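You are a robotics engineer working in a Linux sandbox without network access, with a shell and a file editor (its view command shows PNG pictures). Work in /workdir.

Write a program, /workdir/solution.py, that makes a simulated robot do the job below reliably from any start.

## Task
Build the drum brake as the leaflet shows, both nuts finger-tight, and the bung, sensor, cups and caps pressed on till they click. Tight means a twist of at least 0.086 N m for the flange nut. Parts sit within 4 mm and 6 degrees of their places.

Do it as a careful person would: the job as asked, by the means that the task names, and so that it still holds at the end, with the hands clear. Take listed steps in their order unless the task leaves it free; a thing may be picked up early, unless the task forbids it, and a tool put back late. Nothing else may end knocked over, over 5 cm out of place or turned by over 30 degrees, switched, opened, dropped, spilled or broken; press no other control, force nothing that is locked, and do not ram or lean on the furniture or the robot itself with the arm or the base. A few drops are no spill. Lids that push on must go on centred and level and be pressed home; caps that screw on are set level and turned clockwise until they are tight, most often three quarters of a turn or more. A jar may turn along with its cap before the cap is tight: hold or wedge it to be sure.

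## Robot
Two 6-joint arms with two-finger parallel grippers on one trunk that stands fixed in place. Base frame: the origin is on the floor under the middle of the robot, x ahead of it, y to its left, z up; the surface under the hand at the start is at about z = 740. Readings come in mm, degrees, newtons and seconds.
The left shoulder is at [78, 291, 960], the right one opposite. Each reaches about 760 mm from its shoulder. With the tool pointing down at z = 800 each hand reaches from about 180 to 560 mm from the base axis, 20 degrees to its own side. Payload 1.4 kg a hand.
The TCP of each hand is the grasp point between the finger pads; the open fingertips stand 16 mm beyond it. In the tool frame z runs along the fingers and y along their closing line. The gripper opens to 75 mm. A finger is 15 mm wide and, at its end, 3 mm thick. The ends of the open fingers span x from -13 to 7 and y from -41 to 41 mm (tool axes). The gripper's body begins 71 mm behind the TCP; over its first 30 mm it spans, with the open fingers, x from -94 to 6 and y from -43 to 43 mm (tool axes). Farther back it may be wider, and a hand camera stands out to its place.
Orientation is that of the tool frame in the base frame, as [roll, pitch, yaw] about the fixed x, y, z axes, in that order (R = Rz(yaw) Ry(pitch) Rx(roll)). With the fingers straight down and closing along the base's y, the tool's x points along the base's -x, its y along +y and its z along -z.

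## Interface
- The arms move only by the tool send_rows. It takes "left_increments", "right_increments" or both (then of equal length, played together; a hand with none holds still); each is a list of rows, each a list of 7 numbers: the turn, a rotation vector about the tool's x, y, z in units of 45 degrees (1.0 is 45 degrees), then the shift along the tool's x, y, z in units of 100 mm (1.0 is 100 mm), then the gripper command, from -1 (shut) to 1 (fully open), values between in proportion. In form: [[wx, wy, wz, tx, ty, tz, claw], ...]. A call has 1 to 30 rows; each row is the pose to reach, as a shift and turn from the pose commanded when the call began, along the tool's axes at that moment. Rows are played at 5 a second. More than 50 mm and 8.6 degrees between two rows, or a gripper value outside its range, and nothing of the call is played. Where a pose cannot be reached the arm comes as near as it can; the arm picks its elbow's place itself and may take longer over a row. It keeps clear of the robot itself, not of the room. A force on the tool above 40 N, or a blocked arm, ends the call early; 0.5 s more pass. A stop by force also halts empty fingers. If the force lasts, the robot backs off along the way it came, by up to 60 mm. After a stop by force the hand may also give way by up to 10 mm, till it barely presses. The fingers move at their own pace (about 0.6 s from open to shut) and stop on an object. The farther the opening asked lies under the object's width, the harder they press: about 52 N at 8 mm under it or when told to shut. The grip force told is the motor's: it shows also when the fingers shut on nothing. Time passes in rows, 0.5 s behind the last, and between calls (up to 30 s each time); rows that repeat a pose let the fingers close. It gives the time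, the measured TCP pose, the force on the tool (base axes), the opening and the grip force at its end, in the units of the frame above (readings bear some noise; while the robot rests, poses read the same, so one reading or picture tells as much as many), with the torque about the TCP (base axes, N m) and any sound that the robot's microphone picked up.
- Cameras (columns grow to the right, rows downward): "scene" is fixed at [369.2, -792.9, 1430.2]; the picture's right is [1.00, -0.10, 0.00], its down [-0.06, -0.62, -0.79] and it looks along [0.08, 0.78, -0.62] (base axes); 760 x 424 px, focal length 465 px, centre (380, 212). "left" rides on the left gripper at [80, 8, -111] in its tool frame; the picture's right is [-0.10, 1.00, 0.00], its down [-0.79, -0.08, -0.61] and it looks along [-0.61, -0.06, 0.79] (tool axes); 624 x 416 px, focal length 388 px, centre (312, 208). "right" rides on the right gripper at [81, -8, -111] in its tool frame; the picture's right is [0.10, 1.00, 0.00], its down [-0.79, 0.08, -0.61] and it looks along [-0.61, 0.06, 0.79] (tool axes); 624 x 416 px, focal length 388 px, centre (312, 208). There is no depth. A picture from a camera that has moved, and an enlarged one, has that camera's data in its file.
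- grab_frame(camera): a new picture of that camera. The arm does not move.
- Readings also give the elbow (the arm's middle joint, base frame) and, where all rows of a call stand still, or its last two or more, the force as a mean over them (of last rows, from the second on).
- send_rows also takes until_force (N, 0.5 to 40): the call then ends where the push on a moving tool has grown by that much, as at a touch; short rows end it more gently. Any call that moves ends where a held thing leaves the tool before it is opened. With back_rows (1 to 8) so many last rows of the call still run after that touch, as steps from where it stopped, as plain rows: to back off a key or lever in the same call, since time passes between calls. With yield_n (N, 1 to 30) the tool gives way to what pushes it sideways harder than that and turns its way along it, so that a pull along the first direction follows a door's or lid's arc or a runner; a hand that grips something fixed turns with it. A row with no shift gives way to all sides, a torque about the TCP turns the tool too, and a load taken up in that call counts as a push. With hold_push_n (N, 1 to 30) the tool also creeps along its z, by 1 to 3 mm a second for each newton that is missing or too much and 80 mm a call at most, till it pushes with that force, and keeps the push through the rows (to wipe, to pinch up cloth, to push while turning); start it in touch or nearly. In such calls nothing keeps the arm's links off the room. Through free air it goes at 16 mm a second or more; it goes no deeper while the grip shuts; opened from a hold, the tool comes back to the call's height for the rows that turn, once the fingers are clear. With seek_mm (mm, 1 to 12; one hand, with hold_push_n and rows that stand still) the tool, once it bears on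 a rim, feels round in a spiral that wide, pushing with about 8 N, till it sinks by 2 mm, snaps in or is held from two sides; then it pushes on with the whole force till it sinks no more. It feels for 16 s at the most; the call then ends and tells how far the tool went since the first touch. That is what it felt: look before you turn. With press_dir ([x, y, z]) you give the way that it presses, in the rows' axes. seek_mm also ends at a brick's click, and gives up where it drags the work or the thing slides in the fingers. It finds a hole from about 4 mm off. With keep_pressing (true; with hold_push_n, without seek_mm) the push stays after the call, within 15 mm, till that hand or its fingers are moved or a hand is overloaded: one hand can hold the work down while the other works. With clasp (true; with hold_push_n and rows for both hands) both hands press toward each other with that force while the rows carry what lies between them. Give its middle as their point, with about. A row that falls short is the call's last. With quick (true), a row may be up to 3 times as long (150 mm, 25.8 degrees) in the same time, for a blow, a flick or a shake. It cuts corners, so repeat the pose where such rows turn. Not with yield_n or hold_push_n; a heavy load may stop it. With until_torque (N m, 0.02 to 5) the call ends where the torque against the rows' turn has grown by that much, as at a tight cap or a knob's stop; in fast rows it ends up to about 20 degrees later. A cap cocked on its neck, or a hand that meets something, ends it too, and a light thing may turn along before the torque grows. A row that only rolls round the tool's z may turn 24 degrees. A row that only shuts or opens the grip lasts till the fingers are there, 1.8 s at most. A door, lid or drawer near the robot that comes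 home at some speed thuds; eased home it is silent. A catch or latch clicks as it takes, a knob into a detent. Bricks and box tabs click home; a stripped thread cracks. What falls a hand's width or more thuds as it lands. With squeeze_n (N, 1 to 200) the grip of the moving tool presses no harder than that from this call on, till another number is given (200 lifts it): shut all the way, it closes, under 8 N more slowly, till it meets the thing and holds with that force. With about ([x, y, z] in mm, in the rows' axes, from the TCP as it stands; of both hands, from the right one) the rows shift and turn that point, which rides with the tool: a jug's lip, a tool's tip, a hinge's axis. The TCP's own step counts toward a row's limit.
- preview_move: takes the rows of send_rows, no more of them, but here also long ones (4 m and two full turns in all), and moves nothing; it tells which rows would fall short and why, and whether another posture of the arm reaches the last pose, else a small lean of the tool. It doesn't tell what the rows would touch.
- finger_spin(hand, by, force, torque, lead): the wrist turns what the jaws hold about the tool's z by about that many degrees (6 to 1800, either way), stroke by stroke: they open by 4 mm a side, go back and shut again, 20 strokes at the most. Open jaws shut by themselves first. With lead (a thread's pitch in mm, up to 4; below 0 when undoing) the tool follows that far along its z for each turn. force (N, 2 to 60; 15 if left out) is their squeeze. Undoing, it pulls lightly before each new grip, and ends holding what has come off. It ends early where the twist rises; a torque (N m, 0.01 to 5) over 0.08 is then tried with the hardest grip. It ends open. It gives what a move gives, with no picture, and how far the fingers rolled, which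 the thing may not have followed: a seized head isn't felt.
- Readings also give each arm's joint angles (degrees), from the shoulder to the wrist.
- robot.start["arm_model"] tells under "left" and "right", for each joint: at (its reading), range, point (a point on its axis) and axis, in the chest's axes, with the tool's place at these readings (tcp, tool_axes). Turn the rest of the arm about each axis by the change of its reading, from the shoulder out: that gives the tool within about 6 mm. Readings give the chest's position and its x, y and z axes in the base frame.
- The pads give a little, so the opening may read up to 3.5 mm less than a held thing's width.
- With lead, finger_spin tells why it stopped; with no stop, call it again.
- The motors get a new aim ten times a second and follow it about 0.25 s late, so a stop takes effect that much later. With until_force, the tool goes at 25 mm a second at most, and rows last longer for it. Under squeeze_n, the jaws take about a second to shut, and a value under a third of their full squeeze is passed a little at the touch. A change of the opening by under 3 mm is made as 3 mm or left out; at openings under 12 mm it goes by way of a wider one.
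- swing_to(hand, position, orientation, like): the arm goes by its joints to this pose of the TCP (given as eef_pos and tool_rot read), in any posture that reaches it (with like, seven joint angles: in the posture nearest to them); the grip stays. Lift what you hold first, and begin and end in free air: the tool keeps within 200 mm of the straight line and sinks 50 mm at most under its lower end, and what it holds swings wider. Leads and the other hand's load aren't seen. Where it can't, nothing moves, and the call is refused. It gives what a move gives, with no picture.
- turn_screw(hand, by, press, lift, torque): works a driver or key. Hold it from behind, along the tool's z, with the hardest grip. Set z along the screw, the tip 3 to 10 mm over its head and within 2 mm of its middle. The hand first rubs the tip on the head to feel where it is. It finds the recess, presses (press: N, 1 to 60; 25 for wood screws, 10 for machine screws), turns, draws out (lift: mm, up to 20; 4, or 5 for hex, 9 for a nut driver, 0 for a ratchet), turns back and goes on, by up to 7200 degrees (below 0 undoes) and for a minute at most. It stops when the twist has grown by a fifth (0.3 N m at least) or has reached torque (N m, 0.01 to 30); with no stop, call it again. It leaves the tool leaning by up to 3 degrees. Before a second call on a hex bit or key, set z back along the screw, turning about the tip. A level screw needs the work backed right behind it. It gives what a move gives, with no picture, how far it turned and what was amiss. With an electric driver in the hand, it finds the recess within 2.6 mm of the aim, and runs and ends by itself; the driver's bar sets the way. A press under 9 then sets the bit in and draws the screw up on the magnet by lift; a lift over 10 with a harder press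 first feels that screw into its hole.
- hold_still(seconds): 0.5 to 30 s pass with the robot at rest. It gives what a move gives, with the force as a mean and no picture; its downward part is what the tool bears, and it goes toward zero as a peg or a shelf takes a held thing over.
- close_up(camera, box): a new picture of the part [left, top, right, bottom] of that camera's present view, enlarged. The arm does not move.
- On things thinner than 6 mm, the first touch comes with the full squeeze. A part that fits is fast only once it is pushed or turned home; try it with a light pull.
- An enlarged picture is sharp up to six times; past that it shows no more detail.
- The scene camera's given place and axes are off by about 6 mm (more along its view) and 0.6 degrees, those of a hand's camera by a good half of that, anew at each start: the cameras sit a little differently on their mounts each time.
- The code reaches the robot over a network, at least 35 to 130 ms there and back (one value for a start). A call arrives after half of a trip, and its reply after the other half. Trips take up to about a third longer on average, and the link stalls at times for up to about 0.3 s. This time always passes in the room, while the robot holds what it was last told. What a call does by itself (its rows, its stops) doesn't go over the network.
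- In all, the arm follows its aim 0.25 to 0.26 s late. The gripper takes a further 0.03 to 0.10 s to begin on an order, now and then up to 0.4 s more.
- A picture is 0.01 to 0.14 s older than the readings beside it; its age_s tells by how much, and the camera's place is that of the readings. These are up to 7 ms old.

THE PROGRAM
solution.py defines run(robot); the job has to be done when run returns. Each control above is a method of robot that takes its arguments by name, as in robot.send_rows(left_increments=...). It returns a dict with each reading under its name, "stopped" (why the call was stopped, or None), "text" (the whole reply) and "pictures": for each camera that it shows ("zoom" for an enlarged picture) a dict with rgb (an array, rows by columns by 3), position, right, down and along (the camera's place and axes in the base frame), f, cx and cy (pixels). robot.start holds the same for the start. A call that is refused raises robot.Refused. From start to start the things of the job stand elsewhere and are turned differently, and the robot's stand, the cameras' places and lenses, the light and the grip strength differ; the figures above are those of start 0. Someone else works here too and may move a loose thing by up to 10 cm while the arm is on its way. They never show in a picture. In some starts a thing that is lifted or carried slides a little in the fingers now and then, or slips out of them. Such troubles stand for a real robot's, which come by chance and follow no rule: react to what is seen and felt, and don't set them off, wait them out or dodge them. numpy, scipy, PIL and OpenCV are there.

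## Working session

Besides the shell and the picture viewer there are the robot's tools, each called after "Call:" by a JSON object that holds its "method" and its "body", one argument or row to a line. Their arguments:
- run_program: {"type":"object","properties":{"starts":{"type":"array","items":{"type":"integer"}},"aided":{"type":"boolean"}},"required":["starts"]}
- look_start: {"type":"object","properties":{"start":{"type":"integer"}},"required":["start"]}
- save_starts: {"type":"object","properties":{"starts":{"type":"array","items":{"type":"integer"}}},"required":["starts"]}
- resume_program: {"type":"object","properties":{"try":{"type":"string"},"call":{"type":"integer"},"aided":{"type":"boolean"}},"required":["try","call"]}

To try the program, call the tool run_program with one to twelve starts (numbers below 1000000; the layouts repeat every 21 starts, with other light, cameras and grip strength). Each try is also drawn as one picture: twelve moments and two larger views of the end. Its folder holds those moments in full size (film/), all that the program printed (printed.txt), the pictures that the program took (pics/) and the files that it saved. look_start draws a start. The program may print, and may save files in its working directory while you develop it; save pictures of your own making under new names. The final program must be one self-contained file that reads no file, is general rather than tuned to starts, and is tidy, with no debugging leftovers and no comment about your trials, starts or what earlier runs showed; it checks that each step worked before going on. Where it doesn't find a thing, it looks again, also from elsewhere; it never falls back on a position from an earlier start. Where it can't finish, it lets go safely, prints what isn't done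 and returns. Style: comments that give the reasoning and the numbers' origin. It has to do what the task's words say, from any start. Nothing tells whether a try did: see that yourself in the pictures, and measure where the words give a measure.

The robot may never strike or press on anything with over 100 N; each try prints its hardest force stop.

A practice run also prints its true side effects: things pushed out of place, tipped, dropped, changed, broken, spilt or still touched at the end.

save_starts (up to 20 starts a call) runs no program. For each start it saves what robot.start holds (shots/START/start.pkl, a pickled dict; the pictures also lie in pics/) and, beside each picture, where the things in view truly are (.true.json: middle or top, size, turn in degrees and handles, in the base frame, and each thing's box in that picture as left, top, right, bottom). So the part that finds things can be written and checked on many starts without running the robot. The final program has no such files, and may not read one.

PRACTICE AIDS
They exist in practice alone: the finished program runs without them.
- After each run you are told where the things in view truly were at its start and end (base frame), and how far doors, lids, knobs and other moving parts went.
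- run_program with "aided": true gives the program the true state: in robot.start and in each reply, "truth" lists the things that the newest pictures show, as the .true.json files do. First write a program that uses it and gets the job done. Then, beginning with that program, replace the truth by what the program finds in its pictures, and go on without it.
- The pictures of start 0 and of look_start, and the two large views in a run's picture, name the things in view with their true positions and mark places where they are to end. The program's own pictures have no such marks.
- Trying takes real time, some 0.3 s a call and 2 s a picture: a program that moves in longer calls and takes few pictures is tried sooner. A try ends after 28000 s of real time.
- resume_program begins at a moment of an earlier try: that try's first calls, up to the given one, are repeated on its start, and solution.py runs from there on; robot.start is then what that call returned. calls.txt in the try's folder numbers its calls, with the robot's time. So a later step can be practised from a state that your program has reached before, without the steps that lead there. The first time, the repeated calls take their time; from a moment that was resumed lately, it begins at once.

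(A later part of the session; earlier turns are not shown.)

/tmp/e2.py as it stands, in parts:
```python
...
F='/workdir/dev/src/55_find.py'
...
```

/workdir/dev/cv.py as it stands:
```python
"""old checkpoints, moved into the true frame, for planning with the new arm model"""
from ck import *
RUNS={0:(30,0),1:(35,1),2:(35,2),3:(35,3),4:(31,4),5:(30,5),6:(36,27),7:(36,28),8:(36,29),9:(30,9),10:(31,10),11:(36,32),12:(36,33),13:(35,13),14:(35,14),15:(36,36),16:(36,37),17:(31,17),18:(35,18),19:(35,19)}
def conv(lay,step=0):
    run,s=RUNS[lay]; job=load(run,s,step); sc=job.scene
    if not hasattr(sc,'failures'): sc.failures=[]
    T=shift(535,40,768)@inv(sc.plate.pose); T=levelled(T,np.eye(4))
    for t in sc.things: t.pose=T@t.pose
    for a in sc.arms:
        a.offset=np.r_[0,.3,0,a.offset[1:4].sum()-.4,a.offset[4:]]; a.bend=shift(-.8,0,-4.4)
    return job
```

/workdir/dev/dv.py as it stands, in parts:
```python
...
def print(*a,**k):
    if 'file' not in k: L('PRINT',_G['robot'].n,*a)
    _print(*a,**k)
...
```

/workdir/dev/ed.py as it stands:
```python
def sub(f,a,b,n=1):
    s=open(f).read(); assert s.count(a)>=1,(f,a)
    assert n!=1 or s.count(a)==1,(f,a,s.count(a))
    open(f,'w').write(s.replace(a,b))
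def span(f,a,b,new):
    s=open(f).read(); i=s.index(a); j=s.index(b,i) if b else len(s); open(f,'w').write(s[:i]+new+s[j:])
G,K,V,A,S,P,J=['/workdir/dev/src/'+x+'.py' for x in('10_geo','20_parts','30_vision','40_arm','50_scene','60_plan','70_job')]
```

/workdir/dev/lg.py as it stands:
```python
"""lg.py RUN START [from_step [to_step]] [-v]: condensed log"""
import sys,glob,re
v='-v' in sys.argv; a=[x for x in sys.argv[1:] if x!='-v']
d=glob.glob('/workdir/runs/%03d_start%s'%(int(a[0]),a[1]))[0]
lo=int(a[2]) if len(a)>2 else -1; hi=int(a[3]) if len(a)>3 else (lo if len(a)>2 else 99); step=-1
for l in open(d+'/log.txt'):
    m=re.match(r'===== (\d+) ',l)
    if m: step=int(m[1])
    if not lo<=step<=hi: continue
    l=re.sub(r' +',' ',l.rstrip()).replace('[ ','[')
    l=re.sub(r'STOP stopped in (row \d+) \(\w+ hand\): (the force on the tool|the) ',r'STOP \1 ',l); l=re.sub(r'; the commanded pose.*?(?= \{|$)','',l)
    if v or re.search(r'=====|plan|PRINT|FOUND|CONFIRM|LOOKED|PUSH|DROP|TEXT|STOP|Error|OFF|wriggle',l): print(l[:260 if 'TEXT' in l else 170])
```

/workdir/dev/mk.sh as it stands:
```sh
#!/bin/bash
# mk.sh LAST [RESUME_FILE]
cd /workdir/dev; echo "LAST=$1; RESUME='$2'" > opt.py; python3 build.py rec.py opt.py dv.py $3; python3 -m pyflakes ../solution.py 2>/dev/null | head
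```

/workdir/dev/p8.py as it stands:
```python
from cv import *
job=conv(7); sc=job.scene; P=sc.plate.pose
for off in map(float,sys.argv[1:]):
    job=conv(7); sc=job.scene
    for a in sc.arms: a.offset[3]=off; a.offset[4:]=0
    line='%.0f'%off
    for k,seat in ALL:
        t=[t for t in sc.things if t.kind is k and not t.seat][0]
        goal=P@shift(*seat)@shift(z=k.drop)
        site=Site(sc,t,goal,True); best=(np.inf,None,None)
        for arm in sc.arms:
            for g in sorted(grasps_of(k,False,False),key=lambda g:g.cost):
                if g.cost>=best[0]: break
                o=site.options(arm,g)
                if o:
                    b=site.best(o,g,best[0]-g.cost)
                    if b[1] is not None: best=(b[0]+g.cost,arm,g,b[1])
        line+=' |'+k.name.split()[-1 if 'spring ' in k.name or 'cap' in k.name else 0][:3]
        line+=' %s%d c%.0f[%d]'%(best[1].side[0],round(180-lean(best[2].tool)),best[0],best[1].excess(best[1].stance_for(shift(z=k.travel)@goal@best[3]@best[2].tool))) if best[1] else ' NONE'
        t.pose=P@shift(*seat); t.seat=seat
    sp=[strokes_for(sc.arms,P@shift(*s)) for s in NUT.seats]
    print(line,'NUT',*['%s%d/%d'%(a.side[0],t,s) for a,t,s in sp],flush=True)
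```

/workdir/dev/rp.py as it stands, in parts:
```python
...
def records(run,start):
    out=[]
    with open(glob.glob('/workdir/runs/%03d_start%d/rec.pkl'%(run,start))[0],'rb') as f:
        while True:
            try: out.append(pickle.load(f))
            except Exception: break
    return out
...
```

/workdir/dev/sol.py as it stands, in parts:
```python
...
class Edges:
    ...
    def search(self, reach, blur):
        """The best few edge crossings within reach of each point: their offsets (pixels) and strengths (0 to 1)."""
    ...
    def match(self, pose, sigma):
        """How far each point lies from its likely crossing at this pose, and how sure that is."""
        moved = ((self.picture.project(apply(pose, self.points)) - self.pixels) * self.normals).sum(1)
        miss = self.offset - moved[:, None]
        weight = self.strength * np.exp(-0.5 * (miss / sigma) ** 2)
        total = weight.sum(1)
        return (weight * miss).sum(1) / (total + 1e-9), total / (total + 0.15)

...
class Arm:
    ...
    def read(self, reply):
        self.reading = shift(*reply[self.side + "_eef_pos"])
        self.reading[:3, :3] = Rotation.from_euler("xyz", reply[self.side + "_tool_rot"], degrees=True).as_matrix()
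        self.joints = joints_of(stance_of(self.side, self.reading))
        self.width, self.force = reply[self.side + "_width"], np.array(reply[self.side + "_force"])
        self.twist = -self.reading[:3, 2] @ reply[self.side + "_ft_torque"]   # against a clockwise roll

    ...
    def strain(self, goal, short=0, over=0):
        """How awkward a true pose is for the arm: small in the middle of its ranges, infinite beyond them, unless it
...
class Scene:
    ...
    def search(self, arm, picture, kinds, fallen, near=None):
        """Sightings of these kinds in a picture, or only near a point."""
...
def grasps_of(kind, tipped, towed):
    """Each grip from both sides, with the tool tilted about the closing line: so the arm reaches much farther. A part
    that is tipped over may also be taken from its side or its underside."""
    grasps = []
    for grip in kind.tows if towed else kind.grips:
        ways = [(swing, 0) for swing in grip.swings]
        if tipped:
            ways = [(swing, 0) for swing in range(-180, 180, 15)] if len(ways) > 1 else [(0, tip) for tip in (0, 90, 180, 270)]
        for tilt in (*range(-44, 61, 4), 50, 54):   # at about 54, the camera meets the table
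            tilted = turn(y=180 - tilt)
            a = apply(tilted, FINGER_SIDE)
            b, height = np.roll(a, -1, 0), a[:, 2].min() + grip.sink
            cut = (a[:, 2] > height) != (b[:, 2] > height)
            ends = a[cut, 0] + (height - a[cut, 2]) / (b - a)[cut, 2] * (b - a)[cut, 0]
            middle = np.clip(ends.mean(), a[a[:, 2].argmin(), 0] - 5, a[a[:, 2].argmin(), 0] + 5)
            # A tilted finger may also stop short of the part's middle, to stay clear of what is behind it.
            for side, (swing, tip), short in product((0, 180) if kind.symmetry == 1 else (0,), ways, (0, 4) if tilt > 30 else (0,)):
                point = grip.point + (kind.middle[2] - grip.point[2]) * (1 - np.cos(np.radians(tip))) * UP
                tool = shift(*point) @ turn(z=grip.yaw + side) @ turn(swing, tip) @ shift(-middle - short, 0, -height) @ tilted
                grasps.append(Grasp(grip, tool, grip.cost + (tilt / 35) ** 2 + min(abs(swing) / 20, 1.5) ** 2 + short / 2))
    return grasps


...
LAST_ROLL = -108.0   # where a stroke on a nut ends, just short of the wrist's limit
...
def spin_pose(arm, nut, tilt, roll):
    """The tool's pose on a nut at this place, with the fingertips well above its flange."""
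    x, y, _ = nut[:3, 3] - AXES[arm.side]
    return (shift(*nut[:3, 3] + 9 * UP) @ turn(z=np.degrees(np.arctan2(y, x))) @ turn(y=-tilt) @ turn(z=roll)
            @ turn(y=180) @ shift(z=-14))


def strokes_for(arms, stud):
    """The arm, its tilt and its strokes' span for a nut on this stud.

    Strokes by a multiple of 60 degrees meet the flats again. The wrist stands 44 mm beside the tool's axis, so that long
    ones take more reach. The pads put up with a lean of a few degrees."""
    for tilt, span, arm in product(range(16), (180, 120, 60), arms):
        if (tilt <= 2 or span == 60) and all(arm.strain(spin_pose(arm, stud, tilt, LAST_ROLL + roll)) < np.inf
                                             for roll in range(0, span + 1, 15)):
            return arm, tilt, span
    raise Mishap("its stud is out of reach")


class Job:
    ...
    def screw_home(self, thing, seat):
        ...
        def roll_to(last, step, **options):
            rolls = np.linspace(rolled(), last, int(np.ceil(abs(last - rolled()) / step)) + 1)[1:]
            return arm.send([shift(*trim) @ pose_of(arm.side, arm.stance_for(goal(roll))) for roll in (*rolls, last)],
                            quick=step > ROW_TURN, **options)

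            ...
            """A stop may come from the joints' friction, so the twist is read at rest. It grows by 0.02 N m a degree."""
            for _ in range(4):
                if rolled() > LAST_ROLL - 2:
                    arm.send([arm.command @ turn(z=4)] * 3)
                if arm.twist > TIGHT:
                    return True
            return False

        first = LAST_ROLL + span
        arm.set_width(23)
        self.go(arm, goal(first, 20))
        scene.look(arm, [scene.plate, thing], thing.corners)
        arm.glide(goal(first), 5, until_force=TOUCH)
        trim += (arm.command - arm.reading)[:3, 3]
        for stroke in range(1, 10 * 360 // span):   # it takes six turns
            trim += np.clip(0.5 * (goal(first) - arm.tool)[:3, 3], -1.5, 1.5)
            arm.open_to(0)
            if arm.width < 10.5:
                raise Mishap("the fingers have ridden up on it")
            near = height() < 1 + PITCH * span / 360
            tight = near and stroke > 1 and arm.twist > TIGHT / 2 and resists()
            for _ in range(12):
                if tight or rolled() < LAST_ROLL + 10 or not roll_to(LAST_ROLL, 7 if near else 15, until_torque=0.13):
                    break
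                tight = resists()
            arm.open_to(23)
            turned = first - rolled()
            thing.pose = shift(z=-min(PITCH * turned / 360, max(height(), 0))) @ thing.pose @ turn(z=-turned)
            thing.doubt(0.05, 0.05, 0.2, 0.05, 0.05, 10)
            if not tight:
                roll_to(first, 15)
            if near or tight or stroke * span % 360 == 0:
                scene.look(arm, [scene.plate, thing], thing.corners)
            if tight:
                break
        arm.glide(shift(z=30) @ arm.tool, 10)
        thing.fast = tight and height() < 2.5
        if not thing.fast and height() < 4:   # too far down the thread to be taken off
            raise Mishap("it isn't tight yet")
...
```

View /workdir/v/a.png

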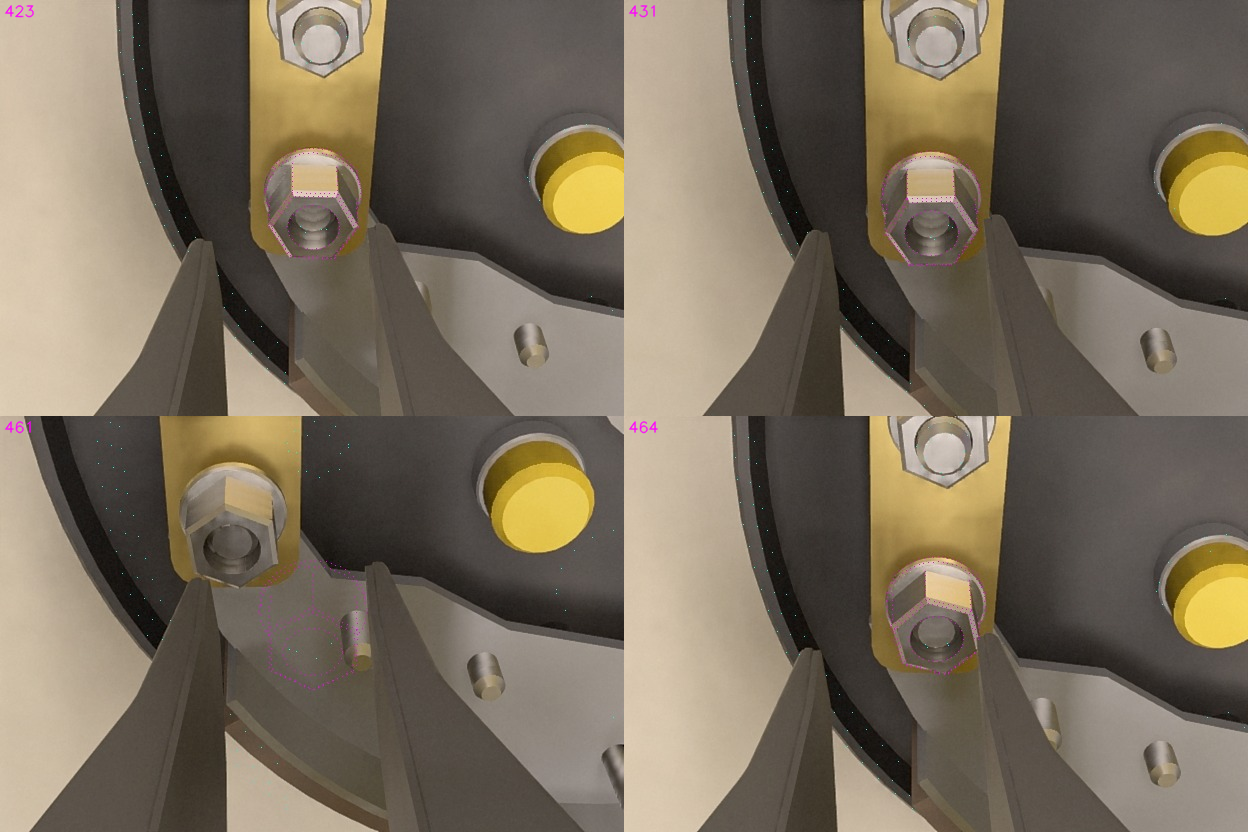

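```bash
cd /workdir/dev; cat rp.py | head -40; cat rr.py; cat rec.py
```

```text
"""replay helpers"""
from sol import *
import pickle,glob,u,time
np.set_printoptions(suppress=True,precision=2,linewidth=200)
def records(run,start):
    out=[]
    with open(glob.glob('/workdir/runs/%03d_start%d/rec.pkl'%(run,start))[0],'rb') as f:
        while True:
            try: out.append(pickle.load(f))
            except Exception: break
    return out
def dec(r):
    r=dict(r)
    if r.get('pictures'): r['pictures']={k:dict(p,rgb=cv2.imdecode(np.frombuffer(p['rgb'],np.uint8),1)) for k,p in r['pictures'].items()}
    return r
def draw(pic,shape,pose,others=None,img=None,col=(255,0,255),scale=1,gamma=.7,most=400):
    if img is None:
        img=(255*(pic.rgb/255.)**gamma).astype(np.uint8)
        if scale!=1: img=cv2.resize(img,None,fx=scale,fy=scale,interpolation=cv2.INTER_CUBIC)
    e=Edges(pic,shape,pose,others,most)
    for x,y in np.round((e.pixels+.5)*scale-.5).astype(int): img[y,x]=col
    return img
K={k.name:k for k in STEPS+[TRAY,PLATE]}
def measures(run,start,kind=None):
    R=records(run,start)
    for m in pickle.load(open('/tmp/meas_%d_%d.pkl'%(run,start),'rb')):
        if kind and m['kind']!=kind: continue
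        m['pic']=Picture(next(iter(dec(R[m['i']][2])['pictures'].values())),m['white'])
        m['hand']=hand_shape(round(m['width'],1)).at(inv(m['mount']))
        m['around']=m['hand']+sum(K[n].shape.plain().at(p) for n,p in m['others'] if norm(p[:3,3]-m['pose'][:3,3])<170) if m['others'] and any(norm(p[:3,3]-m['pose'][:3,3])<170 for n,p in m['others']) else m['hand']
        yield m
"""rr.py RUN START n1 n2: raw calls"""
import sys,pickle,glob,numpy as np
np.set_printoptions(suppress=True,precision=2,linewidth=200)
d='/workdir/runs/%03d_start%s'%(int(sys.argv[1]),sys.argv[2])
f=open(d+'/rec.pkl','rb'); i=0; a,b=int(sys.argv[3]),int(sys.argv[4])
while i<=b:
    n,kw,r=pickle.load(f)
    if i>=a and n not in('close_up','grab_frame'):
        print('---',i,n,{k:v for k,v in kw.items() if 'incre' not in k})
        for k,v in kw.items():
            if 'incre' in k: s=k[:-11]; print(np.array(v)*[45,45,45,100,100,100,1])
        print('\n'.join(l for l in r['text'].split('\n') if l.startswith(s) or not l.startswith(('left','right','chest'))))
    i+=1
import pickle as _pk, time as _time
class Rec:
    """dev only: records every reply"""
    def __init__(s,robot):
        s.robot=robot; s.start=robot.start; s.Refused=robot.Refused; s.n=0; s.t=0; s.f=open('rec.pkl','wb'); s.put('start',{},robot.start)
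    def put(s,name,kw,r):
        r=dict(r)
        if r.get('pictures'): r['pictures']={k:dict(p,rgb=cv2.imencode('.png',p['rgb'])[1].tobytes()) for k,p in r['pictures'].items()}
        _pk.dump((name,kw,r),s.f); s.f.flush()
    def __getattr__(s,name):
        def call(**kw):
            r=getattr(s.robot,name)(**kw); s.n+=1; s.last=r; s.t=r.get("time_s",s.t); s.put(name,kw,r); return r
        return call
```

```bash
cd /workdir/dev; cat > q4.py <<'E'
from rp import *
import re,sys
for run in map(int,sys.argv[1:]):
  for d in sorted(glob.glob('/workdir/runs/%03d_start*'%run)):
    start=int(d.split('start')[1]); L=open(d+'/log.txt').read().split('\n')
    R=None
    for step in (7,8):
        on=False; q=[]; qs=[]; rid=0; last=''
        for l in L:
            m=re.match(r'===== (\d+) ',l)
            if m: on=int(m[1])==step
            if not on: continue
            m=re.match(r"(\d+) +send (\w) \[(.*?)\] r(-?\d+) .*f\[(.*?)\] w.*\{'quick': True\}",l)
            if m: q.append((int(m[1]),m[2],list(map(float,m[3].split())),list(map(float,m[5].split()))))
            m=re.search(r'see flange nut q([\d.]+)',l)
            if m and q: qs.append(float(m[1]))
            rid+='ridden' in l
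        if not q: continue
        R=R or records(run,start); side=dict(l='left',r='right')[q[0][1]]
        J=np.array([R[n][2][side+'_joint angles'] for n,*_ in q]); J0=np.array([R[n-1][2][side+'_joint angles'] for n,*_ in q])
        tilt=180-J[:,1]-J[:,3]-J[:,4]
        P=np.array([x[2] for x in q]); F=np.array([x[3] for x in q])
        print(run,start,step,side[0],'n',len(q),'tilt %.0f span %.0f elbow %.0f->%.0f'%(np.median(tilt),np.median(J[:,6]-J0[:,6]),np.median(J0[:,3]),np.median(J[:,3])),'sd',P[:,:2].std(0),'fz',np.percentile(F[:,2],[50,100]),'qmin %.2f'%min(qs),'ridden',rid)
E
python3 q4.py 35 36 41
```

```text
35 1 7 l n 11 tilt 2 span 169 elbow 76->65 sd [0.67 0.45] fz [-0.1  0.1] qmin 0.70 ridden 0
35 1 8 l n 11 tilt 2 span 169 elbow 69->56 sd [0.49 0.42] fz [-0.1  1. ] qmin 0.69 ridden 0
35 13 7 l n 11 tilt 2 span 169 elbow 77->66 sd [0.35 0.6 ] fz [-0.6  0. ] qmin 0.70 ridden 0
35 13 8 l n 11 tilt 3 span 169 elbow 70->57 sd [1.04 0.75] fz [-0.1  0.8] qmin 0.69 ridden 0
35 14 7 l n 11 tilt -2 span 169 elbow 70->57 sd [0.65 0.92] fz [-0.6  0.2] qmin 0.73 ridden 0
35 14 8 l n 36 tilt -2 span 58 elbow 64->32 sd [0.77 0.71] fz [0.35 1.5 ] qmin 0.71 ridden 0
35 16 7 l n 11 tilt -0 span 169 elbow 72->61 sd [0.53 0.71] fz [-0.7  0.6] qmin 0.69 ridden 0
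35 16 8 l n 35 tilt -0 span 58 elbow 66->41 sd [0.56 0.54] fz [0.1 1.3] qmin 0.70 ridden 0
35 18 7 l n 11 tilt 2 span 169 elbow 77->66 sd [0.69 0.42] fz [-0.2  0.8] qmin 0.67 ridden 0
35 18 8 l n 11 tilt 2 span 169 elbow 69->57 sd [0.54 0.42] fz [-0.5  0.7] qmin 0.66 ridden 0
35 19 7 l n 11 tilt 1 span 169 elbow 75->63 sd [0.73 0.53] fz [-0.4  0.3] qmin 0.71 ridden 0
35 19 8 l n 36 tilt 1 span 58 elbow 68->43 sd [0.49 0.61] fz [0.  1.2] qmin 0.70 ridden 0
35 2 7 l n 11 tilt 3 span 169 elbow 76->65 sd [0.71 1.08] fz [-0.8  0.1] qmin 0.70 ridden 0
35 2 8 l n 11 tilt 4 span 169 elbow 70->58 sd [0.77 0.68] fz [0.  0.8] qmin 0.70 ridden 0
35 3 7 l n 11 tilt 3 span 169 elbow 80->68 sd [0.6 0.5] fz [-0.6  0.5] qmin 0.71 ridden 0
35 3 8 l n 12 tilt 4 span 169 elbow 73->59 sd [5.27 3.65] fz [0.  8.5] qmin 0.70 ridden 0
36 27 7 l n 11 tilt 0 span 169 elbow 74->63 sd [0.92 0.39] fz [-0.4  0.2] qmin 0.69 ridden 0
36 27 8 l n 36 tilt 0 span 58 elbow 68->43 sd [0.4  0.45] fz [0.  1.1] qmin 0.66 ridden 0
36 28 7 l n 11 tilt 1 span 169 elbow 74->63 sd [0.38 0.58] fz [-0.4  0.5] qmin 0.72 ridden 0
36 28 8 l n 35 tilt 1 span 58 elbow 67->40 sd [0.69 0.54] fz [0.  1.9] qmin 0.69 ridden 0
36 29 7 l n 11 tilt 1 span 169 elbow 74->63 sd [1.1  0.72] fz [-0.6  0.4] qmin 0.68 ridden 0
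36 29 8 l n 36 tilt 1 span 58 elbow 68->42 sd [0.58 0.66] fz [0.  1.1] qmin 0.68 ridden 0
36 32 7 l n 11 tilt 0 span 169 elbow 73->62 sd [0.73 0.74] fz [-0.5  0.4] qmin 0.71 ridden 0
36 32 8 l n 35 tilt -0 span 58 elbow 67->41 sd [0.74 0.59] fz [0.  1.4] qmin 0.68 ridden 0
36 33 7 l n 12 tilt 7 span 169 elbow 80->70 sd [0.83 0.76] fz [-0.5  0.2] qmin 0.68 ridden 0
36 33 8 l n 12 tilt 7 span 169 elbow 73->60 sd [2.69 1.69] fz [ 0.35 10.6 ] qmin 0.64 ridden 4
36 36 7 l n 11 tilt 4 span 169 elbow 78->67 sd [0.75 0.56] fz [-0.3  0.4] qmin 0.72 ridden 0
36 36 8 l n 11 tilt 4 span 169 elbow 71->59 sd [0.76 0.55] fz [-0.5  0.7] qmin 0.70 ridden 0
36 37 7 l n 12 tilt -0 span 169 elbow 73->61 sd [0.52 0.85] fz [-0.9  0.3] qmin 0.73 ridden 0
36 37 8 l n 35 tilt -1 span 58 elbow 66->38 sd [0.58 0.73] fz [-0.1  1.1] qmin 0.70 ridden 0
41 22 7 l n 11 tilt 2 span 169 elbow 76->65 sd [0.84 0.38] fz [-0.5  0.1] qmin 0.70 ridden 0
41 22 8 l n 11 tilt 2 span 170 elbow 69->57 sd [1.81 0.93] fz [-0.2  7.9] qmin 0.71 ridden 1
41 29 7 l n 11 tilt 1 span 169 elbow 74->63 sd [0.8  0.43] fz [-0.1  0.3] qmin 0.70 ridden 0
41 29 8 l n 35 tilt 1 span 58 elbow 67->41 sd [0.79 0.7 ] fz [0.2 1.2] qmin 0.68 ridden 0
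41 33 7 l n 11 tilt 6 span 169 elbow 80->70 sd [0.75 0.47] fz [-0.7  0.9] qmin 0.68 ridden 0
41 33 8 l n 35 tilt 6 span 58 elbow 72->49 sd [0.57 0.61] fz [0.1 1.3] qmin 0.64 ridden 0
41 35 7 l n 11 tilt -2 span 169 elbow 71->57 sd [0.38 0.6 ] fz [-0.1  0.4] qmin 0.71 ridden 0
41 35 8 l n 35 tilt -2 span 58 elbow 64->29 sd [1.3  1.17] fz [0.3 8.5] qmin 0.14 ridden 7
41 37 7 l n 11 tilt -0 span 169 elbow 73->61 sd [0.42 1.05] fz [-0.5  0.7] qmin 0.72 ridden 0
41 37 8 l n 35 tilt -0 span 58 elbow 66->38 sd [0.51 0.63] fz [0.1 1.2] qmin 0.71 ridden 0
```

```bash
cd /workdir/dev; python3 - <<'E'
from ed import *
sub(P,"""            # A tilted finger may also stop short of the part's middle, to stay clear of what is behind it.
            for side, (swing, tip), short in product((0, 180) if kind.symmetry == 1 else (0,), ways, (0, 4) if tilt > 30 else (0,)):
""","""            # A tilted finger may also stop short of the part's middle, to stay clear of what is behind it. For a tow it
            # reaches past the middle: if the part then slips away, it is towards the robot.
            shorts = (-3,) if towed else (0, 4) if tilt > 30 else (0,)
            for side, (swing, tip), short in product((0, 180) if kind.symmetry == 1 else (0,), ways, shorts):
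""")
sub(J,"""    Strokes by a multiple of 60 degrees meet the flats again. The wrist stands 44 mm beside the tool's axis, so that long
    ones take more reach. The pads put up with a lean of a few degrees.\"\"\"""","""    Strokes by a multiple of 60 degrees meet the flats again. The wrist stands 44 mm beside the tool's axis, so that long
    ones take more reach; within 20 mm of its full stretch, the elbow swings too wildly. The pads put up with a lean of
    a few degrees.\"\"\"""")
sub(J,"all(arm.strain(spin_pose(arm, stud, tilt, LAST_ROLL + roll)) < np.inf","all(arm.strain(spin_pose(arm, stud, tilt, LAST_ROLL + roll), -20) < np.inf")
sub(J,"for roll in (*rolls, last)],","for roll in rolls],")
sub(J,"roll_to(LAST_ROLL, 7 if near else 15, until_torque=0.13)","roll_to(LAST_ROLL, 7 if near else pace, until_torque=0.13)")
sub(J,"roll_to(first, 15)","roll_to(first, pace)")
sub(J,"        first = LAST_ROLL + span\n","        first, pace = LAST_ROLL + span, min(span / 6, 15)\n")
E
ls ../runs/041_start37/ck_* | tail -5; ./mk.sh 17 /workdir/runs/041_start37/ck_772.pkl; python3 p8.py -6 -4 -2 0 2 4 7 | sed 's/|.*NUT/ NUT/'
```

```text
../runs/041_start37/ck_749.pkl
../runs/041_start37/ck_772.pkl
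../runs/041_start37/ck_853.pkl
../runs/041_start37/ck_876.pkl
../runs/041_start37/ck_899.pkl
2222 lines
-6  NUT l7/60 l10/60
-4  NUT l4/60 l7/60
-2  NUT l1/60 l5/60
0  NUT l0/60 l3/60
2  NUT l0/60 l2/60
4  NUT l0/60 l1/60
7  NUT l0/60 l1/60
```

Call:
{"method": "resume_program", "body": {
  "try": "041_start37",
  "call": 772
}}

```text
start 37: the program ran to its end; ended at 1405 s after 57 calls; force stops 0; side effects: none; picture: runs/042_start37/film.png
truly, at the start (base frame, mm): wheel cylinder middle [441.0, 170.0, 757.0], turned -91.0 degrees; anchor block middle [354.0, 328.0, 749.0], turned -67.0 degrees; anchor cover plate middle [445.0, 377.0, 754.0], turned -99.0 degrees; leading brake shoe middle [571.0, 160.0, 756.0], turned -107.0 degrees; green hold-down spring middle [397.0, -269.0, 747.0], turned -114.0 degrees; trailing brake shoe middle [511.0, -116.0, 756.0], turned -72.0 degrees; green hold-down spring middle [548.0, -284.0, 747.0], turned -124.0 degrees; handbrake lever middle [592.0, 353.0, 760.0], turned -9.0 degrees; adjuster pawl middle [559.0, 360.0, 760.0], turned -9.0 degrees; adjuster strut middle [496.0, 368.0, 757.0], turned -99.0 degrees; red return spring middle [759.0, -254.0, 746.0], turned -117.0 degrees; blue return spring middle [594.0, -322.0, 746.0], turned -99.0 degrees; spring cup middle [341.0, -256.0, 744.0], turned -102.0 degrees; teal pivot cap middle [327.0, -133.0, 745.0], turned -111.0 degrees; flange nut middle [347.0, 157.0, 746.0], turned -119.0 degrees; spring cup middle [392.0, -360.0, 744.0], turned -61.0 degrees
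truly, at the end (base frame, mm): wheel cylinder middle [607.0, 40.0, 785.0], turned -90.0 degrees; anchor block middle [457.0, 40.0, 777.0], turned -90.0 degrees; anchor cover plate middle [457.0, 40.0, 788.0], turned 90.0 degrees; leading brake shoe middle [532.0, 102.0, 784.0], turned -90.0 degrees; trailing brake shoe middle [533.0, -23.0, 784.0], turned -90.0 degrees; green hold-down spring middle [536.0, -41.0, 793.0], turned -35.0 degrees; handbrake lever middle [540.0, -12.0, 793.0], turned -90.0 degrees; adjuster pawl middle [567.0, 86.0, 793.0], turned -90.0 degrees; adjuster strut middle [564.0, 39.0, 793.0], turned -89.0 degrees; red return spring middle [585.0, 41.0, 795.0], turned -89.0 degrees; blue return spring middle [594.0, -322.0, 746.0], turned -99.0 degrees; spring cup middle [535.0, -39.0, 805.0], turned 153.0 degrees; teal pivot cap middle [327.0, -133.0, 745.0], turned -111.0 degrees; flange nut middle [457.0, 55.0, 795.0], turned -112.0 degrees; spring cup middle [535.0, 119.0, 805.0], turned 135.0 degrees; teal pivot cap middle [459.0, -207.0, 745.0], turned -64.0 degrees
```

```bash
cd /workdir/dev; python3 lg.py 42 37 16 -v | cut -c1-170 | grep -v "see backing" | head -40; python3 lg.py 41 33 3 -v | cut -c1-190 | head -60
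```

```text
===== 16 red spring
plan red spring [758.0 -260.0 740.0] 154 0 NONE None
773 travel l by [-271.8 339.7 79.7] miss [1.9 -0.3 -1.5] 0.3 f[1.9 -0.2 0.6] w27.8
774 travel r by [418.1 59.0 -127.5] miss [0.4 -3.0 2.7] 0.7 f[-2.2 -0.7 1.1] w32.6
 see red spring q0.74 moved [-2.1 -2.7 -2.2 0.4 -0.1 -2.0]
776 glide r by [12.8 2.9 -30.5] miss [2.7 1.3 2.1] 0.9 f[-2.5 0.2 1.4] w32.6
 see red spring q0.76 moved [-0.6 2.6 -0.5 0.1 -0.0 0.0]
778 glide r by [-2.6 1.1 -2.0] miss [-2.5 -0.7 -5.0] 1.0 f[2.3 -0.7 -0.3] w32.6
779 glide r by [1.1 0.6 2.7] miss [0.2 -0.4 -0.4] 0.2 f[-0.5 0.0 -0.6] w32.6
780 glide r by [0.6 0.8 -15.1] miss [0.1 0.0 3.3] 0.1 f[-4.3 -0.3 1.6] w32.6 {'until_force': 9.0}
781 glide r by [-0.1 -0.0 -3.1] miss [-0.6 0.0 -0.2] 0.1 f[-3.6 0.8 2.1] w32.6
782 send r [722.7 -313.0 756.5] r4 tw0.01 f[-1.6 0.1 0.5] w12.2
783 glide r by [-39.9 -2.3 2.0] miss [0.6 0.3 -1.5] 0.2 f[2.7 0.0 -0.2] w12.2 {'until_force': 20.0}
 see red spring q0.72 moved [1.8 -0.2 -0.4 0.3 -2.0 -1.1]
785 send r [683.2 -315.1 757.4] r4 tw-0.04 f[0.3 0.6 -1.5] w33.0
786 glide r by [0.0 0.0 45.0] miss [-1.0 -0.2 -1.5] 0.1 f[1.1 0.5 -1.0] w33.0
 see red spring q0.73 moved [1.1 0.0 0.7 0.1 0.2 -0.0]
plan red spring [719.3 -261.3 740.1] 152 0 right cost 10.4 lean 52 w64 in 0 out 0 (array([45.3, -29.0, -25.5]), array([34.1, -42.0, -44.6])) (75, 75) RELAY [360.0 0.0]
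788 travel r by [14.2 66.5 -0.6] miss [1.6 -1.2 3.0] 0.2 f[-2.2 -1.4 0.7] w74.9
 see red spring q0.79 moved [0.5 -0.7 -0.5 -0.1 0.0 0.2]
790 glide r by [14.2 -7.9 -29.0] miss [1.4 0.3 1.9] 0.9 f[-3.4 -0.8 1.7] w74.9
 see red spring q0.78 moved [0.8 1.6 -0.5 -0.1 -0.1 0.3]
792 glide r by [-0.7 1.2 -16.5] miss [-0.3 0.0 -0.9] 0.3 f[1.9 -0.1 0.2] w74.9 {'until_force': 9.0}
793 send r [712.4 -257.3 758.8] r-24 tw-0.03 f[-3.6 -0.5 0.1] w62.7
794 glide r by [0.0 0.0 40.0] miss [-1.5 -0.0 -4.3] 0.5 f[3.5 1.5 -1.1] w62.7 {'until_force': 20.0}
 see red spring q0.78 moved [0.3 -0.2 0.1 -0.2 0.9 0.3]
797 travel r by [-360.8 257.3 -15.9] miss [0.6 -0.4 0.6] 0.2 f[-0.2 -0.6 0.5] w62.7
 see red spring q0.67
 OFF [-221.9 -36.6 -29.1 -0.2 0.4 -0.3]
799 glide r by [-0.9 1.0 -14.6] miss [0.1 -0.1 -0.2] 0.2 f[-0.3 0.2 0.4] w62.7
800 glide r by [-0.1 0.1 -15.8] miss [3.5 1.0 12.6] 1.4 f[0.9 1.6 -1.9] w62.7 STOP row 4 changed by as much as was asked {'until_force': 6}
801 send r [353.2 0.5 760.2] r-47 tw-0.00 f[1.3 0.8 0.0] w74.6
802 glide r by [0.0 0.0 45.0] miss [-0.6 -0.3 -0.5] 0.3 f[-0.2 0.3 -0.9] w74.6
 see red spring q0.78 moved [-2.2 0.0 2.0 0.4 -0.2 0.7]
plan red spring [361.3 -0.4 740.3] 0 0 left cost 7.5 lean 32 w64 in 0 out 0 (array([21.4, 24.4, 46.4]), array([28.4, 15.1, 26.0])) (75, 75)
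805 travel r by [-62.4 -374.1 126.9] miss [3.4 -0.3 0.4] 1.2 f[0.7 0.5 -0.4] w74.6
807 travel l by [52.0 -375.3 -121.1] miss [2.5 0.8 2.1] 0.5 f[1.2 0.4 1.3] w74.9
 see red spring q0.78 moved [2.0 -1.0 2.4 -0.1 -0.4 0.2]
809 glide l by [10.7 -1.5 -30.5] miss [-1.0 0.2 -1.0] 0.3 f[-1.9 2.2 1.3] w74.9
 see red spring q0.77 moved [-1.4 -2.0 0.1 -0.1 -0.0 -0.2]
===== 3 wheel cylinder
plan wheel cylinder [415.5 129.0 740.0] 23 0 left cost 3.7 lean 28 w26 in 0 out 0 (array([27.7, 3.9, -39.4]), array([26.5, -9.3, -64.7])) (46, 46)
158 travel l by [-57.8 99.0 -2.4] miss [0.7 -2.0 -0.6] 0.5 f[0.2 -0.6 0.2] w46.2
 see wheel cyli q0.60 moved [0.4 -0.7 -1.0 0.1 0.0 0.0]
160 glide l by [9.3 -2.9 -31.8] miss [-1.0 1.9 0.4] 0.2 f[-0.9 0.9 0.8] w46.2
 see wheel cyli q0.61
162 glide l by [0.9 -2.4 -23.7] miss [-0.3 -2.4 0.8] 0.2 f[1.0 -0.2 0.4] w46.2 {'until_force': 9.0}
163 glide l by [0.2 1.9 -1.1] miss [-0.1 0.3 -0.8] 0.2 f[0.1 -0.8 0.4] w46.2
164 send l [412.2 128.2 775.0] r-37 tw0.01 f[-2.3 -0.1 3.4] w24.8
165 glide l by [0.0 0.0 40.0] miss [-5.7 4.0 -4.9] 1.6 f[0.1 -0.6 -3.5] w24.8 {'until_force': 20.0}
 see wheel cyli q0.58 moved [1.0 -1.8 -0.5 -0.2 -0.1 -0.9]
167 travel l by [196.6 -91.1 15.0] miss [-6.6 2.0 -1.8] 1.4 f[-0.3 1.3 -1.8] w24.8
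 see backing pl q0.73 moved [-0.7 -0.7 0.1 -0.1 0.0 -0.2]
 see wheel cyli q0.69
 OFF [-6.7 3.1 20.0 0.4 1.3 0.2]
169 glide l by [5.9 -2.9 -10.1] miss [0.2 -0.2 0.5] 0.2 f[0.1 -0.5 -1.4] w24.8
 see backing pl q0.70
 see wheel cyli q0.61
 OFF [0.5 -0.9 10.1 -0.2 0.2 0.1]
171 wriggle l by [-0.5 0.9 -9.1] miss [1.6 -1.4 1.8] 0.2 f[-2.5 1.4 3.1] w24.8
 see backing pl q0.72 moved [-0.7 0.6 -0.0 0.1 0.2 0.1]
 see wheel cyli q0.60
 OFF [2.4 -2.1 3.1 -0.3 -0.0 -0.1]
173 glide l by [-2.4 2.1 -1.1] miss [2.3 -1.3 0.7] 0.5 f[2.0 0.4 4.2] w24.8 {'until_force': 12}
174 wriggle l by [-2.3 1.1 -4.7] miss [1.8 -0.6 3.2] 1.0 f[-1.4 1.8 4.9] w24.8
 see backing pl q0.73 moved [-0.4 1.4 -0.9 0.1 0.3 0.2]
 see wheel cyli q0.61
 OFF [2.8 -2.2 2.6 -0.2 -1.1 -0.2]
176 send l [604.4 39.2 805.6] r-63 tw-0.00 f[-3.8 2.4 0.2] w24.8
177 wriggle l by [-1.8 2.1 -4.5] miss [1.9 -2.1 4.2] 0.7 f[-5.6 2.4 5.1] w24.8
 see backing pl q0.73
 see wheel cyli q0.67 moved [2.0 0.0 0.4 0.2 5.6 0.1]
 OFF [4.6 -2.0 3.1 -0.2 -6.3 -0.2]
179 glide l by [0.0 0.0 8.9] miss [-3.2 1.7 -8.3] 1.1 f[4.0 -2.1 -3.0] w24.8 {'until_force': 20.0}
180 glide l by [2.5 0.1 17.0] miss [-7.5 4.0 1.2] 0.3 f[-5.1 3.0 -2.7] w24.8
181 glide l by [7.6 -4.1 -11.2] miss [-7.6 3.9 -1.0] 0.6 f[1.3 -0.4 -1.7] w24.8
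 see backing pl q0.71 moved [0.6 1.0 0.3 -0.0 -0.1 -0.0]
 see wheel cyli q0.65
 OFF [-8.5 3.3 8.7 0.5 0.7 0.1]
PRINT 182 wheel cylinder: it has slid too far in the fingers
183 travel l by [-184.9 85.4 -17.1] miss [-3.7 -0.1 -0.3] 1.2 f[0.7 -0.3 -2.3] w24.8
 see backing pl q0.67 moved [-0.7 0.3 -0.6 0.1 -0.0 -0.1]
 see wheel cyli q0.69
 OFF [-195.1 90.2 -8.4 0.5 0.8 23.3]
185 glide l by [2.9 0.9 -13.9] miss [0.2 1.9 -1.0] 0.4 f[0.4 -0.4 -2.2] w24.8
186 glide l by [-0.2 -1.9 -15.0] miss [0.0 1.9 10.3] 0.1 f[-0.7 0.3 1.0] w24.8 STOP row 3 changed by as much as was asked {'until_force': 6}
187 send l [411.0 131.4 775.7] r-37 tw-0.01 f[0.0 -1.1 -0.5] w33.9
188 glide l by [0.0 0.0 45.0] miss [0.9 -0.3 -2.2] 0.2 f[1.3 0.2 -1.6] w33.9
 see wheel cyli q0.65 moved [0.9 -0.6 -0.4 -0.1 0.0 -0.4]
plan wheel cylinder [417.3 128.9 739.7] 24 0 left cost 3.6 lean 25 w26 in 0 out 0 (array([24.7, 7.1, -38.0]), array([24.9, -5.1, -63.7])) (46, 46)
190 travel l by [-9.9 1.6 10.8] miss [-0.6 0.4 0.3] 0.3 f[-1.0 1.2 0.2] w45.8
 see wheel cyli q0.63
192 glide l by [9.7 -3.0 -32.3] miss [0.3 -2.1 0.3] 0.2 f[-1.2 0.9 1.7] w45.8
 see wheel cyli q0.62
194 glide l by [-0.6 2.1 -23.6] miss [0.3 1.5 0.4] 0.3 f[0.0 -0.6 1.4] w45.8 {'until_force': 9.0}
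195 send l [413.4 130.3 776.0] r-36 tw-0.02 f[1.3 -0.5 1.5] w24.8 STOP row 1 passed its limit at 40 N (the readings are from after the
196 glide l by [0.0 0.0 40.0] miss [-6.1 3.6 -4.2] 1.4 f[-0.7 -0.6 -4.2] w24.8 {'until_force': 20.0}
 see wheel cyli q0.60 moved [1.1 -2.0 -0.6 -0.3 0.2 -0.8]
198 travel l by [195.0 -92.0 14.3] miss [-7.2 1.8 -5.2] 1.6 f[-4.4 1.8 -2.4] w24.8
 see backing pl q0.72
```

```bash
cd /workdir/dev; cat > q5.py <<'E'
from rp import *
import sys
R=records(int(sys.argv[1]),int(sys.argv[2]))
for n in range(int(sys.argv[3]),int(sys.argv[4])+1):
    name,kw,r=R[n]
    if name!='send_rows': continue
    s='left' if 'left_increments' in kw else 'right'
    print(n,len(kw[s+'_increments']),np.array(kw[s+'_increments'][-1][3:6])*100,np.array(r[s+'_eef_pos']),np.array(r[s+'_joint angles'])[[0,1,3,4,5,6]],np.array(r[s+'_force']),r[s+'_width'],(r['stopped'] or '')[:60])
E
python3 q5.py 41 33 167 215; python3 lg.py 41 33 3 -v | cut -c1-150 | tail -n +61 | grep -v "see "; python3 rr.py 41 33 195 195 | tail -3
```

```text
167 13 [-133.3   132.51  109.34] [600.9  33.7 840.4] [ 27.5  57.1  57.1  33.6  81.3 -62.6] [-0.3  1.3 -1.8] 24.8 
169 4 [ 0.26  0.36 11.61] [606.7  29.8 831.4] [ 27.6  58.5  57.   31.2  81.3 -62.9] [ 0.1 -0.5 -1.4] 24.8 
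171 10 [ 5.21 -4.25  6.82] [608.5  30.3 824.1] [ 27.5  59.3  57.3  29.8  81.3 -62.9] [-2.5  1.4  3.1] 24.8 
173 4 [ 1.72 -2.54 -1.44] [608.4  31.1 824.6] [ 27.4  58.6  58.9  28.5  81.3 -63. ] [2.  0.4 4.2] 24.8 
174 7 [ 0.05 -6.12  3.77] [606.5  28.6 823.3] [ 27.9  58.3  59.9  27.6  82.  -63.3] [-1.4  1.8  4.9] 24.8 
176 2 [-1.31  1.65 -3.01] [606.3  28.4 823.9] [ 27.9  58.2  59.9  27.7  82.  -63.3] [-3.8  2.4  0.2] 24.8 
177 7 [ 5.93 -3.    2.82] [607.8  30.5 822.9] [ 27.6  58.8  58.8  28.6  81.8 -63.3] [-5.6  2.4  5.1] 24.8 
179 4 [-3.74  4.63 -8.35] [605.1  32.1 823.3] [ 27.5  58.8  58.2  30.2  81.5 -63.1] [ 4.  -2.1 -3. ] 24.8 
180 6 [ -4.84   8.46 -13.16] [604.5  34.1 840.5] [ 26.7  63.5  43.2  45.2  79.1 -62.8] [-5.1  3.  -2.7] 24.8 
181 3 [ 2.02 -2.54 10.68] [604.8  33.1 828. ] [ 26.8  65.   42.7  44.6  79.1 -62.7] [ 1.3 -0.4 -1.7] 24.8 
183 14 [  67.38 -189.54  -78.23] [407.4 115.5 807.2] [ 31.7  21.8 125.    3.1  89.8 -36.9] [ 0.7 -0.3 -2.3] 24.8 
185 5 [ 7.46  0.16 12.8 ] [411.6 120.8 792.2] [ 30.8  24.1 126.7  -1.9  90.  -37. ] [ 0.4 -0.4 -2.2] 24.8 
186 6 [ 3.1  -7.53 13.27] [410.7 119.2 787.4] [ 31.1  25.  126.8  -2.8  89.9 -36.9] [-0.7  0.3  1. ] 24.8 stopped in row 3 (left hand): the force on the tool changed 
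187 1 [0. 0. 0.] [411.  119.2 787.7] [ 31.1  25.  126.8  -2.9  89.9 -36.9] [ 0.  -1.1 -0.5] 33.9 
188 7 [-18.59  13.88 -39.19] [411.4 118.5 831. ] [ 31.1  18.2 123.6   7.2  89.9 -37. ] [ 1.3  0.2 -1.6] 33.9 
190 9 [  0.02  -5.48 -11.69] [399.6 119.7 841.7] [ 35.1  15.6 125.3   8.5  97.6 -35.9] [-1.   1.2  0.2] 45.8 
192 4 [ 7.35 -4.3  33.17] [410.8 116.3 809.5] [ 34.7  22.4 125.2   1.5  97.9 -36. ] [-1.2  0.9  1.7] 45.8 
194 7 [10.23 -8.88 19.49] [410.8 120.  786.3] [ 34.3  26.  127.1  -4.2  97.9 -36.2] [ 0.  -0.6  1.4] 45.8 
195 1 [0. 0. 0.] [413.  118.5 788.4] [ 34.3  25.8 126.9  -4.4  98.  -36.2] [ 1.3 -0.5  1.5] 24.8 stopped in row 1 (left hand): the force on the tool passed i
196 6 [-13.8   16.02 -33.99] [406.7 122.4 823.5] [ 34.2  19.4 125.1   5.3  97.7 -36.1] [-0.7 -0.6 -4.2] 24.8 
198 13 [-137.09  128.54  101.87] [600.1  33.8 836.6] [ 28.5  59.7  52.1  38.1  85.  -61.9] [-4.4  1.8 -2.4] 24.8 
200 4 [1.32 4.29 8.5 ] [606.9  31.  830.1] [ 28.5  61.4  51.   36.7  85.2 -62.3] [-3.5  1.7 -2.2] 24.8 
202 10 [ 4.05 -2.79  6.68] [609.9  32.1 824.9] [ 28.3  62.   51.2  35.4  85.2 -62.5] [-3.6  1.7 -1.1] 24.8 
204 4 [ 0.89 -3.14 -0.67] [609.1  32.  825.1] [ 28.4  61.1  53.   34.   85.2 -62.5] [ 2.7 -1.8  1.4] 24.8 
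205 7 [ 1.82 -4.5   4.39] [608.6  31.5 823.5] [ 28.5  61.1  53.5  33.4  85.5 -62.6] [ 1.5 -2.2  7.3] 24.8 
207 3 [-1.65  2.42 -4.63] [607.4  31.9 824.8] [ 28.5  60.7  53.8  33.7  85.4 -62.6] [-3.9  1.2 -0.5] 24.8 
208 7 [ 3.19 -2.77  4.97] [607.   32.4 819.5] [ 28.4  62.3  51.3  35.7  85.  -62.5] [ 0.8 -0.7  4.8] 24.8 
210 2 [-1.08  1.54 -3.07] [607.2  32.6 820.3] [ 28.3  62.2  51.4  35.8  85.  -62.5] [-1.4 -0.2 -0.8] 24.8 
212 1 [0. 0. 0.] [607.2  32.5 820.3] [ 28.3  62.2  51.3  35.8  85.  -62.6] [-1.5 -0.1 -0.5] 45.8 
213 7 [-14.07  20.31 -38.67] [609.7  30.4 870.1] [ 28.4  61.3  42.   45.6  85.1 -62.6] [-4.9  1.9  0.3] 45.8 
215 30 [ 220.56 -109.04  -98.46] [493.1 268.  839.5] [ 4.  33.9 92.7 35.  91.4  7.7] [-0.5 -0.2 -1.2] 26.9 
 OFF [-8.6 1.5 16.3 0.3 1.6 0.1]
200 glide l by [7.6 -1.3 -6.5] miss [-1.1 -1.4 -0.5] 0.6 f[-3.5 1.7 -2.2] w24.8
 OFF [-1.1 -1.6 8.9 -0.0 -0.1 -0.1]
202 wriggle l by [1.1 1.6 -7.9] miss [1.9 -0.6 2.6] 0.5 f[-3.6 1.7 -1.1] w24.8
 OFF [2.5 -1.3 3.8 -0.3 -0.5 -0.1]
204 glide l by [-2.5 1.3 -1.8] miss [2.0 -1.1 1.0] 0.4 f[2.7 -1.8 1.4] w24.8 {'until_force': 12}
205 wriggle l by [-1.7 0.9 -5.0] miss [2.0 0.0 3.3] 1.1 f[1.5 -2.2 7.3] w24.8
 OFF [2.9 -1.8 2.8 -0.4 -1.3 -0.3]
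207 send l [602.8 41.1 807.3] r-63 tw-0.00 f[-3.9 1.2 -0.5] w24.8
208 wriggle l by [-0.6 0.9 -5.2] miss [-0.8 -0.5 0.9] 0.4 f[0.8 -0.7 4.8] w24.8
 OFF [-0.9 -1.0 -1.0 0.0 0.3 -0.3]
210 send l [601.6 41.2 803.2] r-62 tw0.02 f[-1.4 -0.2 -0.8] w24.8
 OFF [-0.9 -1.1 -0.9 0.1 0.3 -0.3]
212 send l [601.5 40.7 803.2] r-63 tw-0.01 f[-1.5 -0.1 -0.5] w45.8
213 glide l by [0.0 0.0 45.0] miss [0.6 -0.1 3.1] 0.3 f[-4.9 1.9 0.3] w45.8
 OFF [-0.1 -0.2 -0.9 -0.0 0.2 -0.1]
===== True [array([-0.1, -0.2, -0.9, -0.0, 0.2, -0.1])]
#### ckpt call 214 step 4 t 385.2 cpu 92 rss 282
left joints allow a turn about the tool's z of: [80.0, -160.0]
stops so far: 1, the hardest at 40 N
stopped in row 1 (left hand): the force on the tool passed its limit at 40 N (the readings are from after the stop); the commanded pose is now the measured one
```

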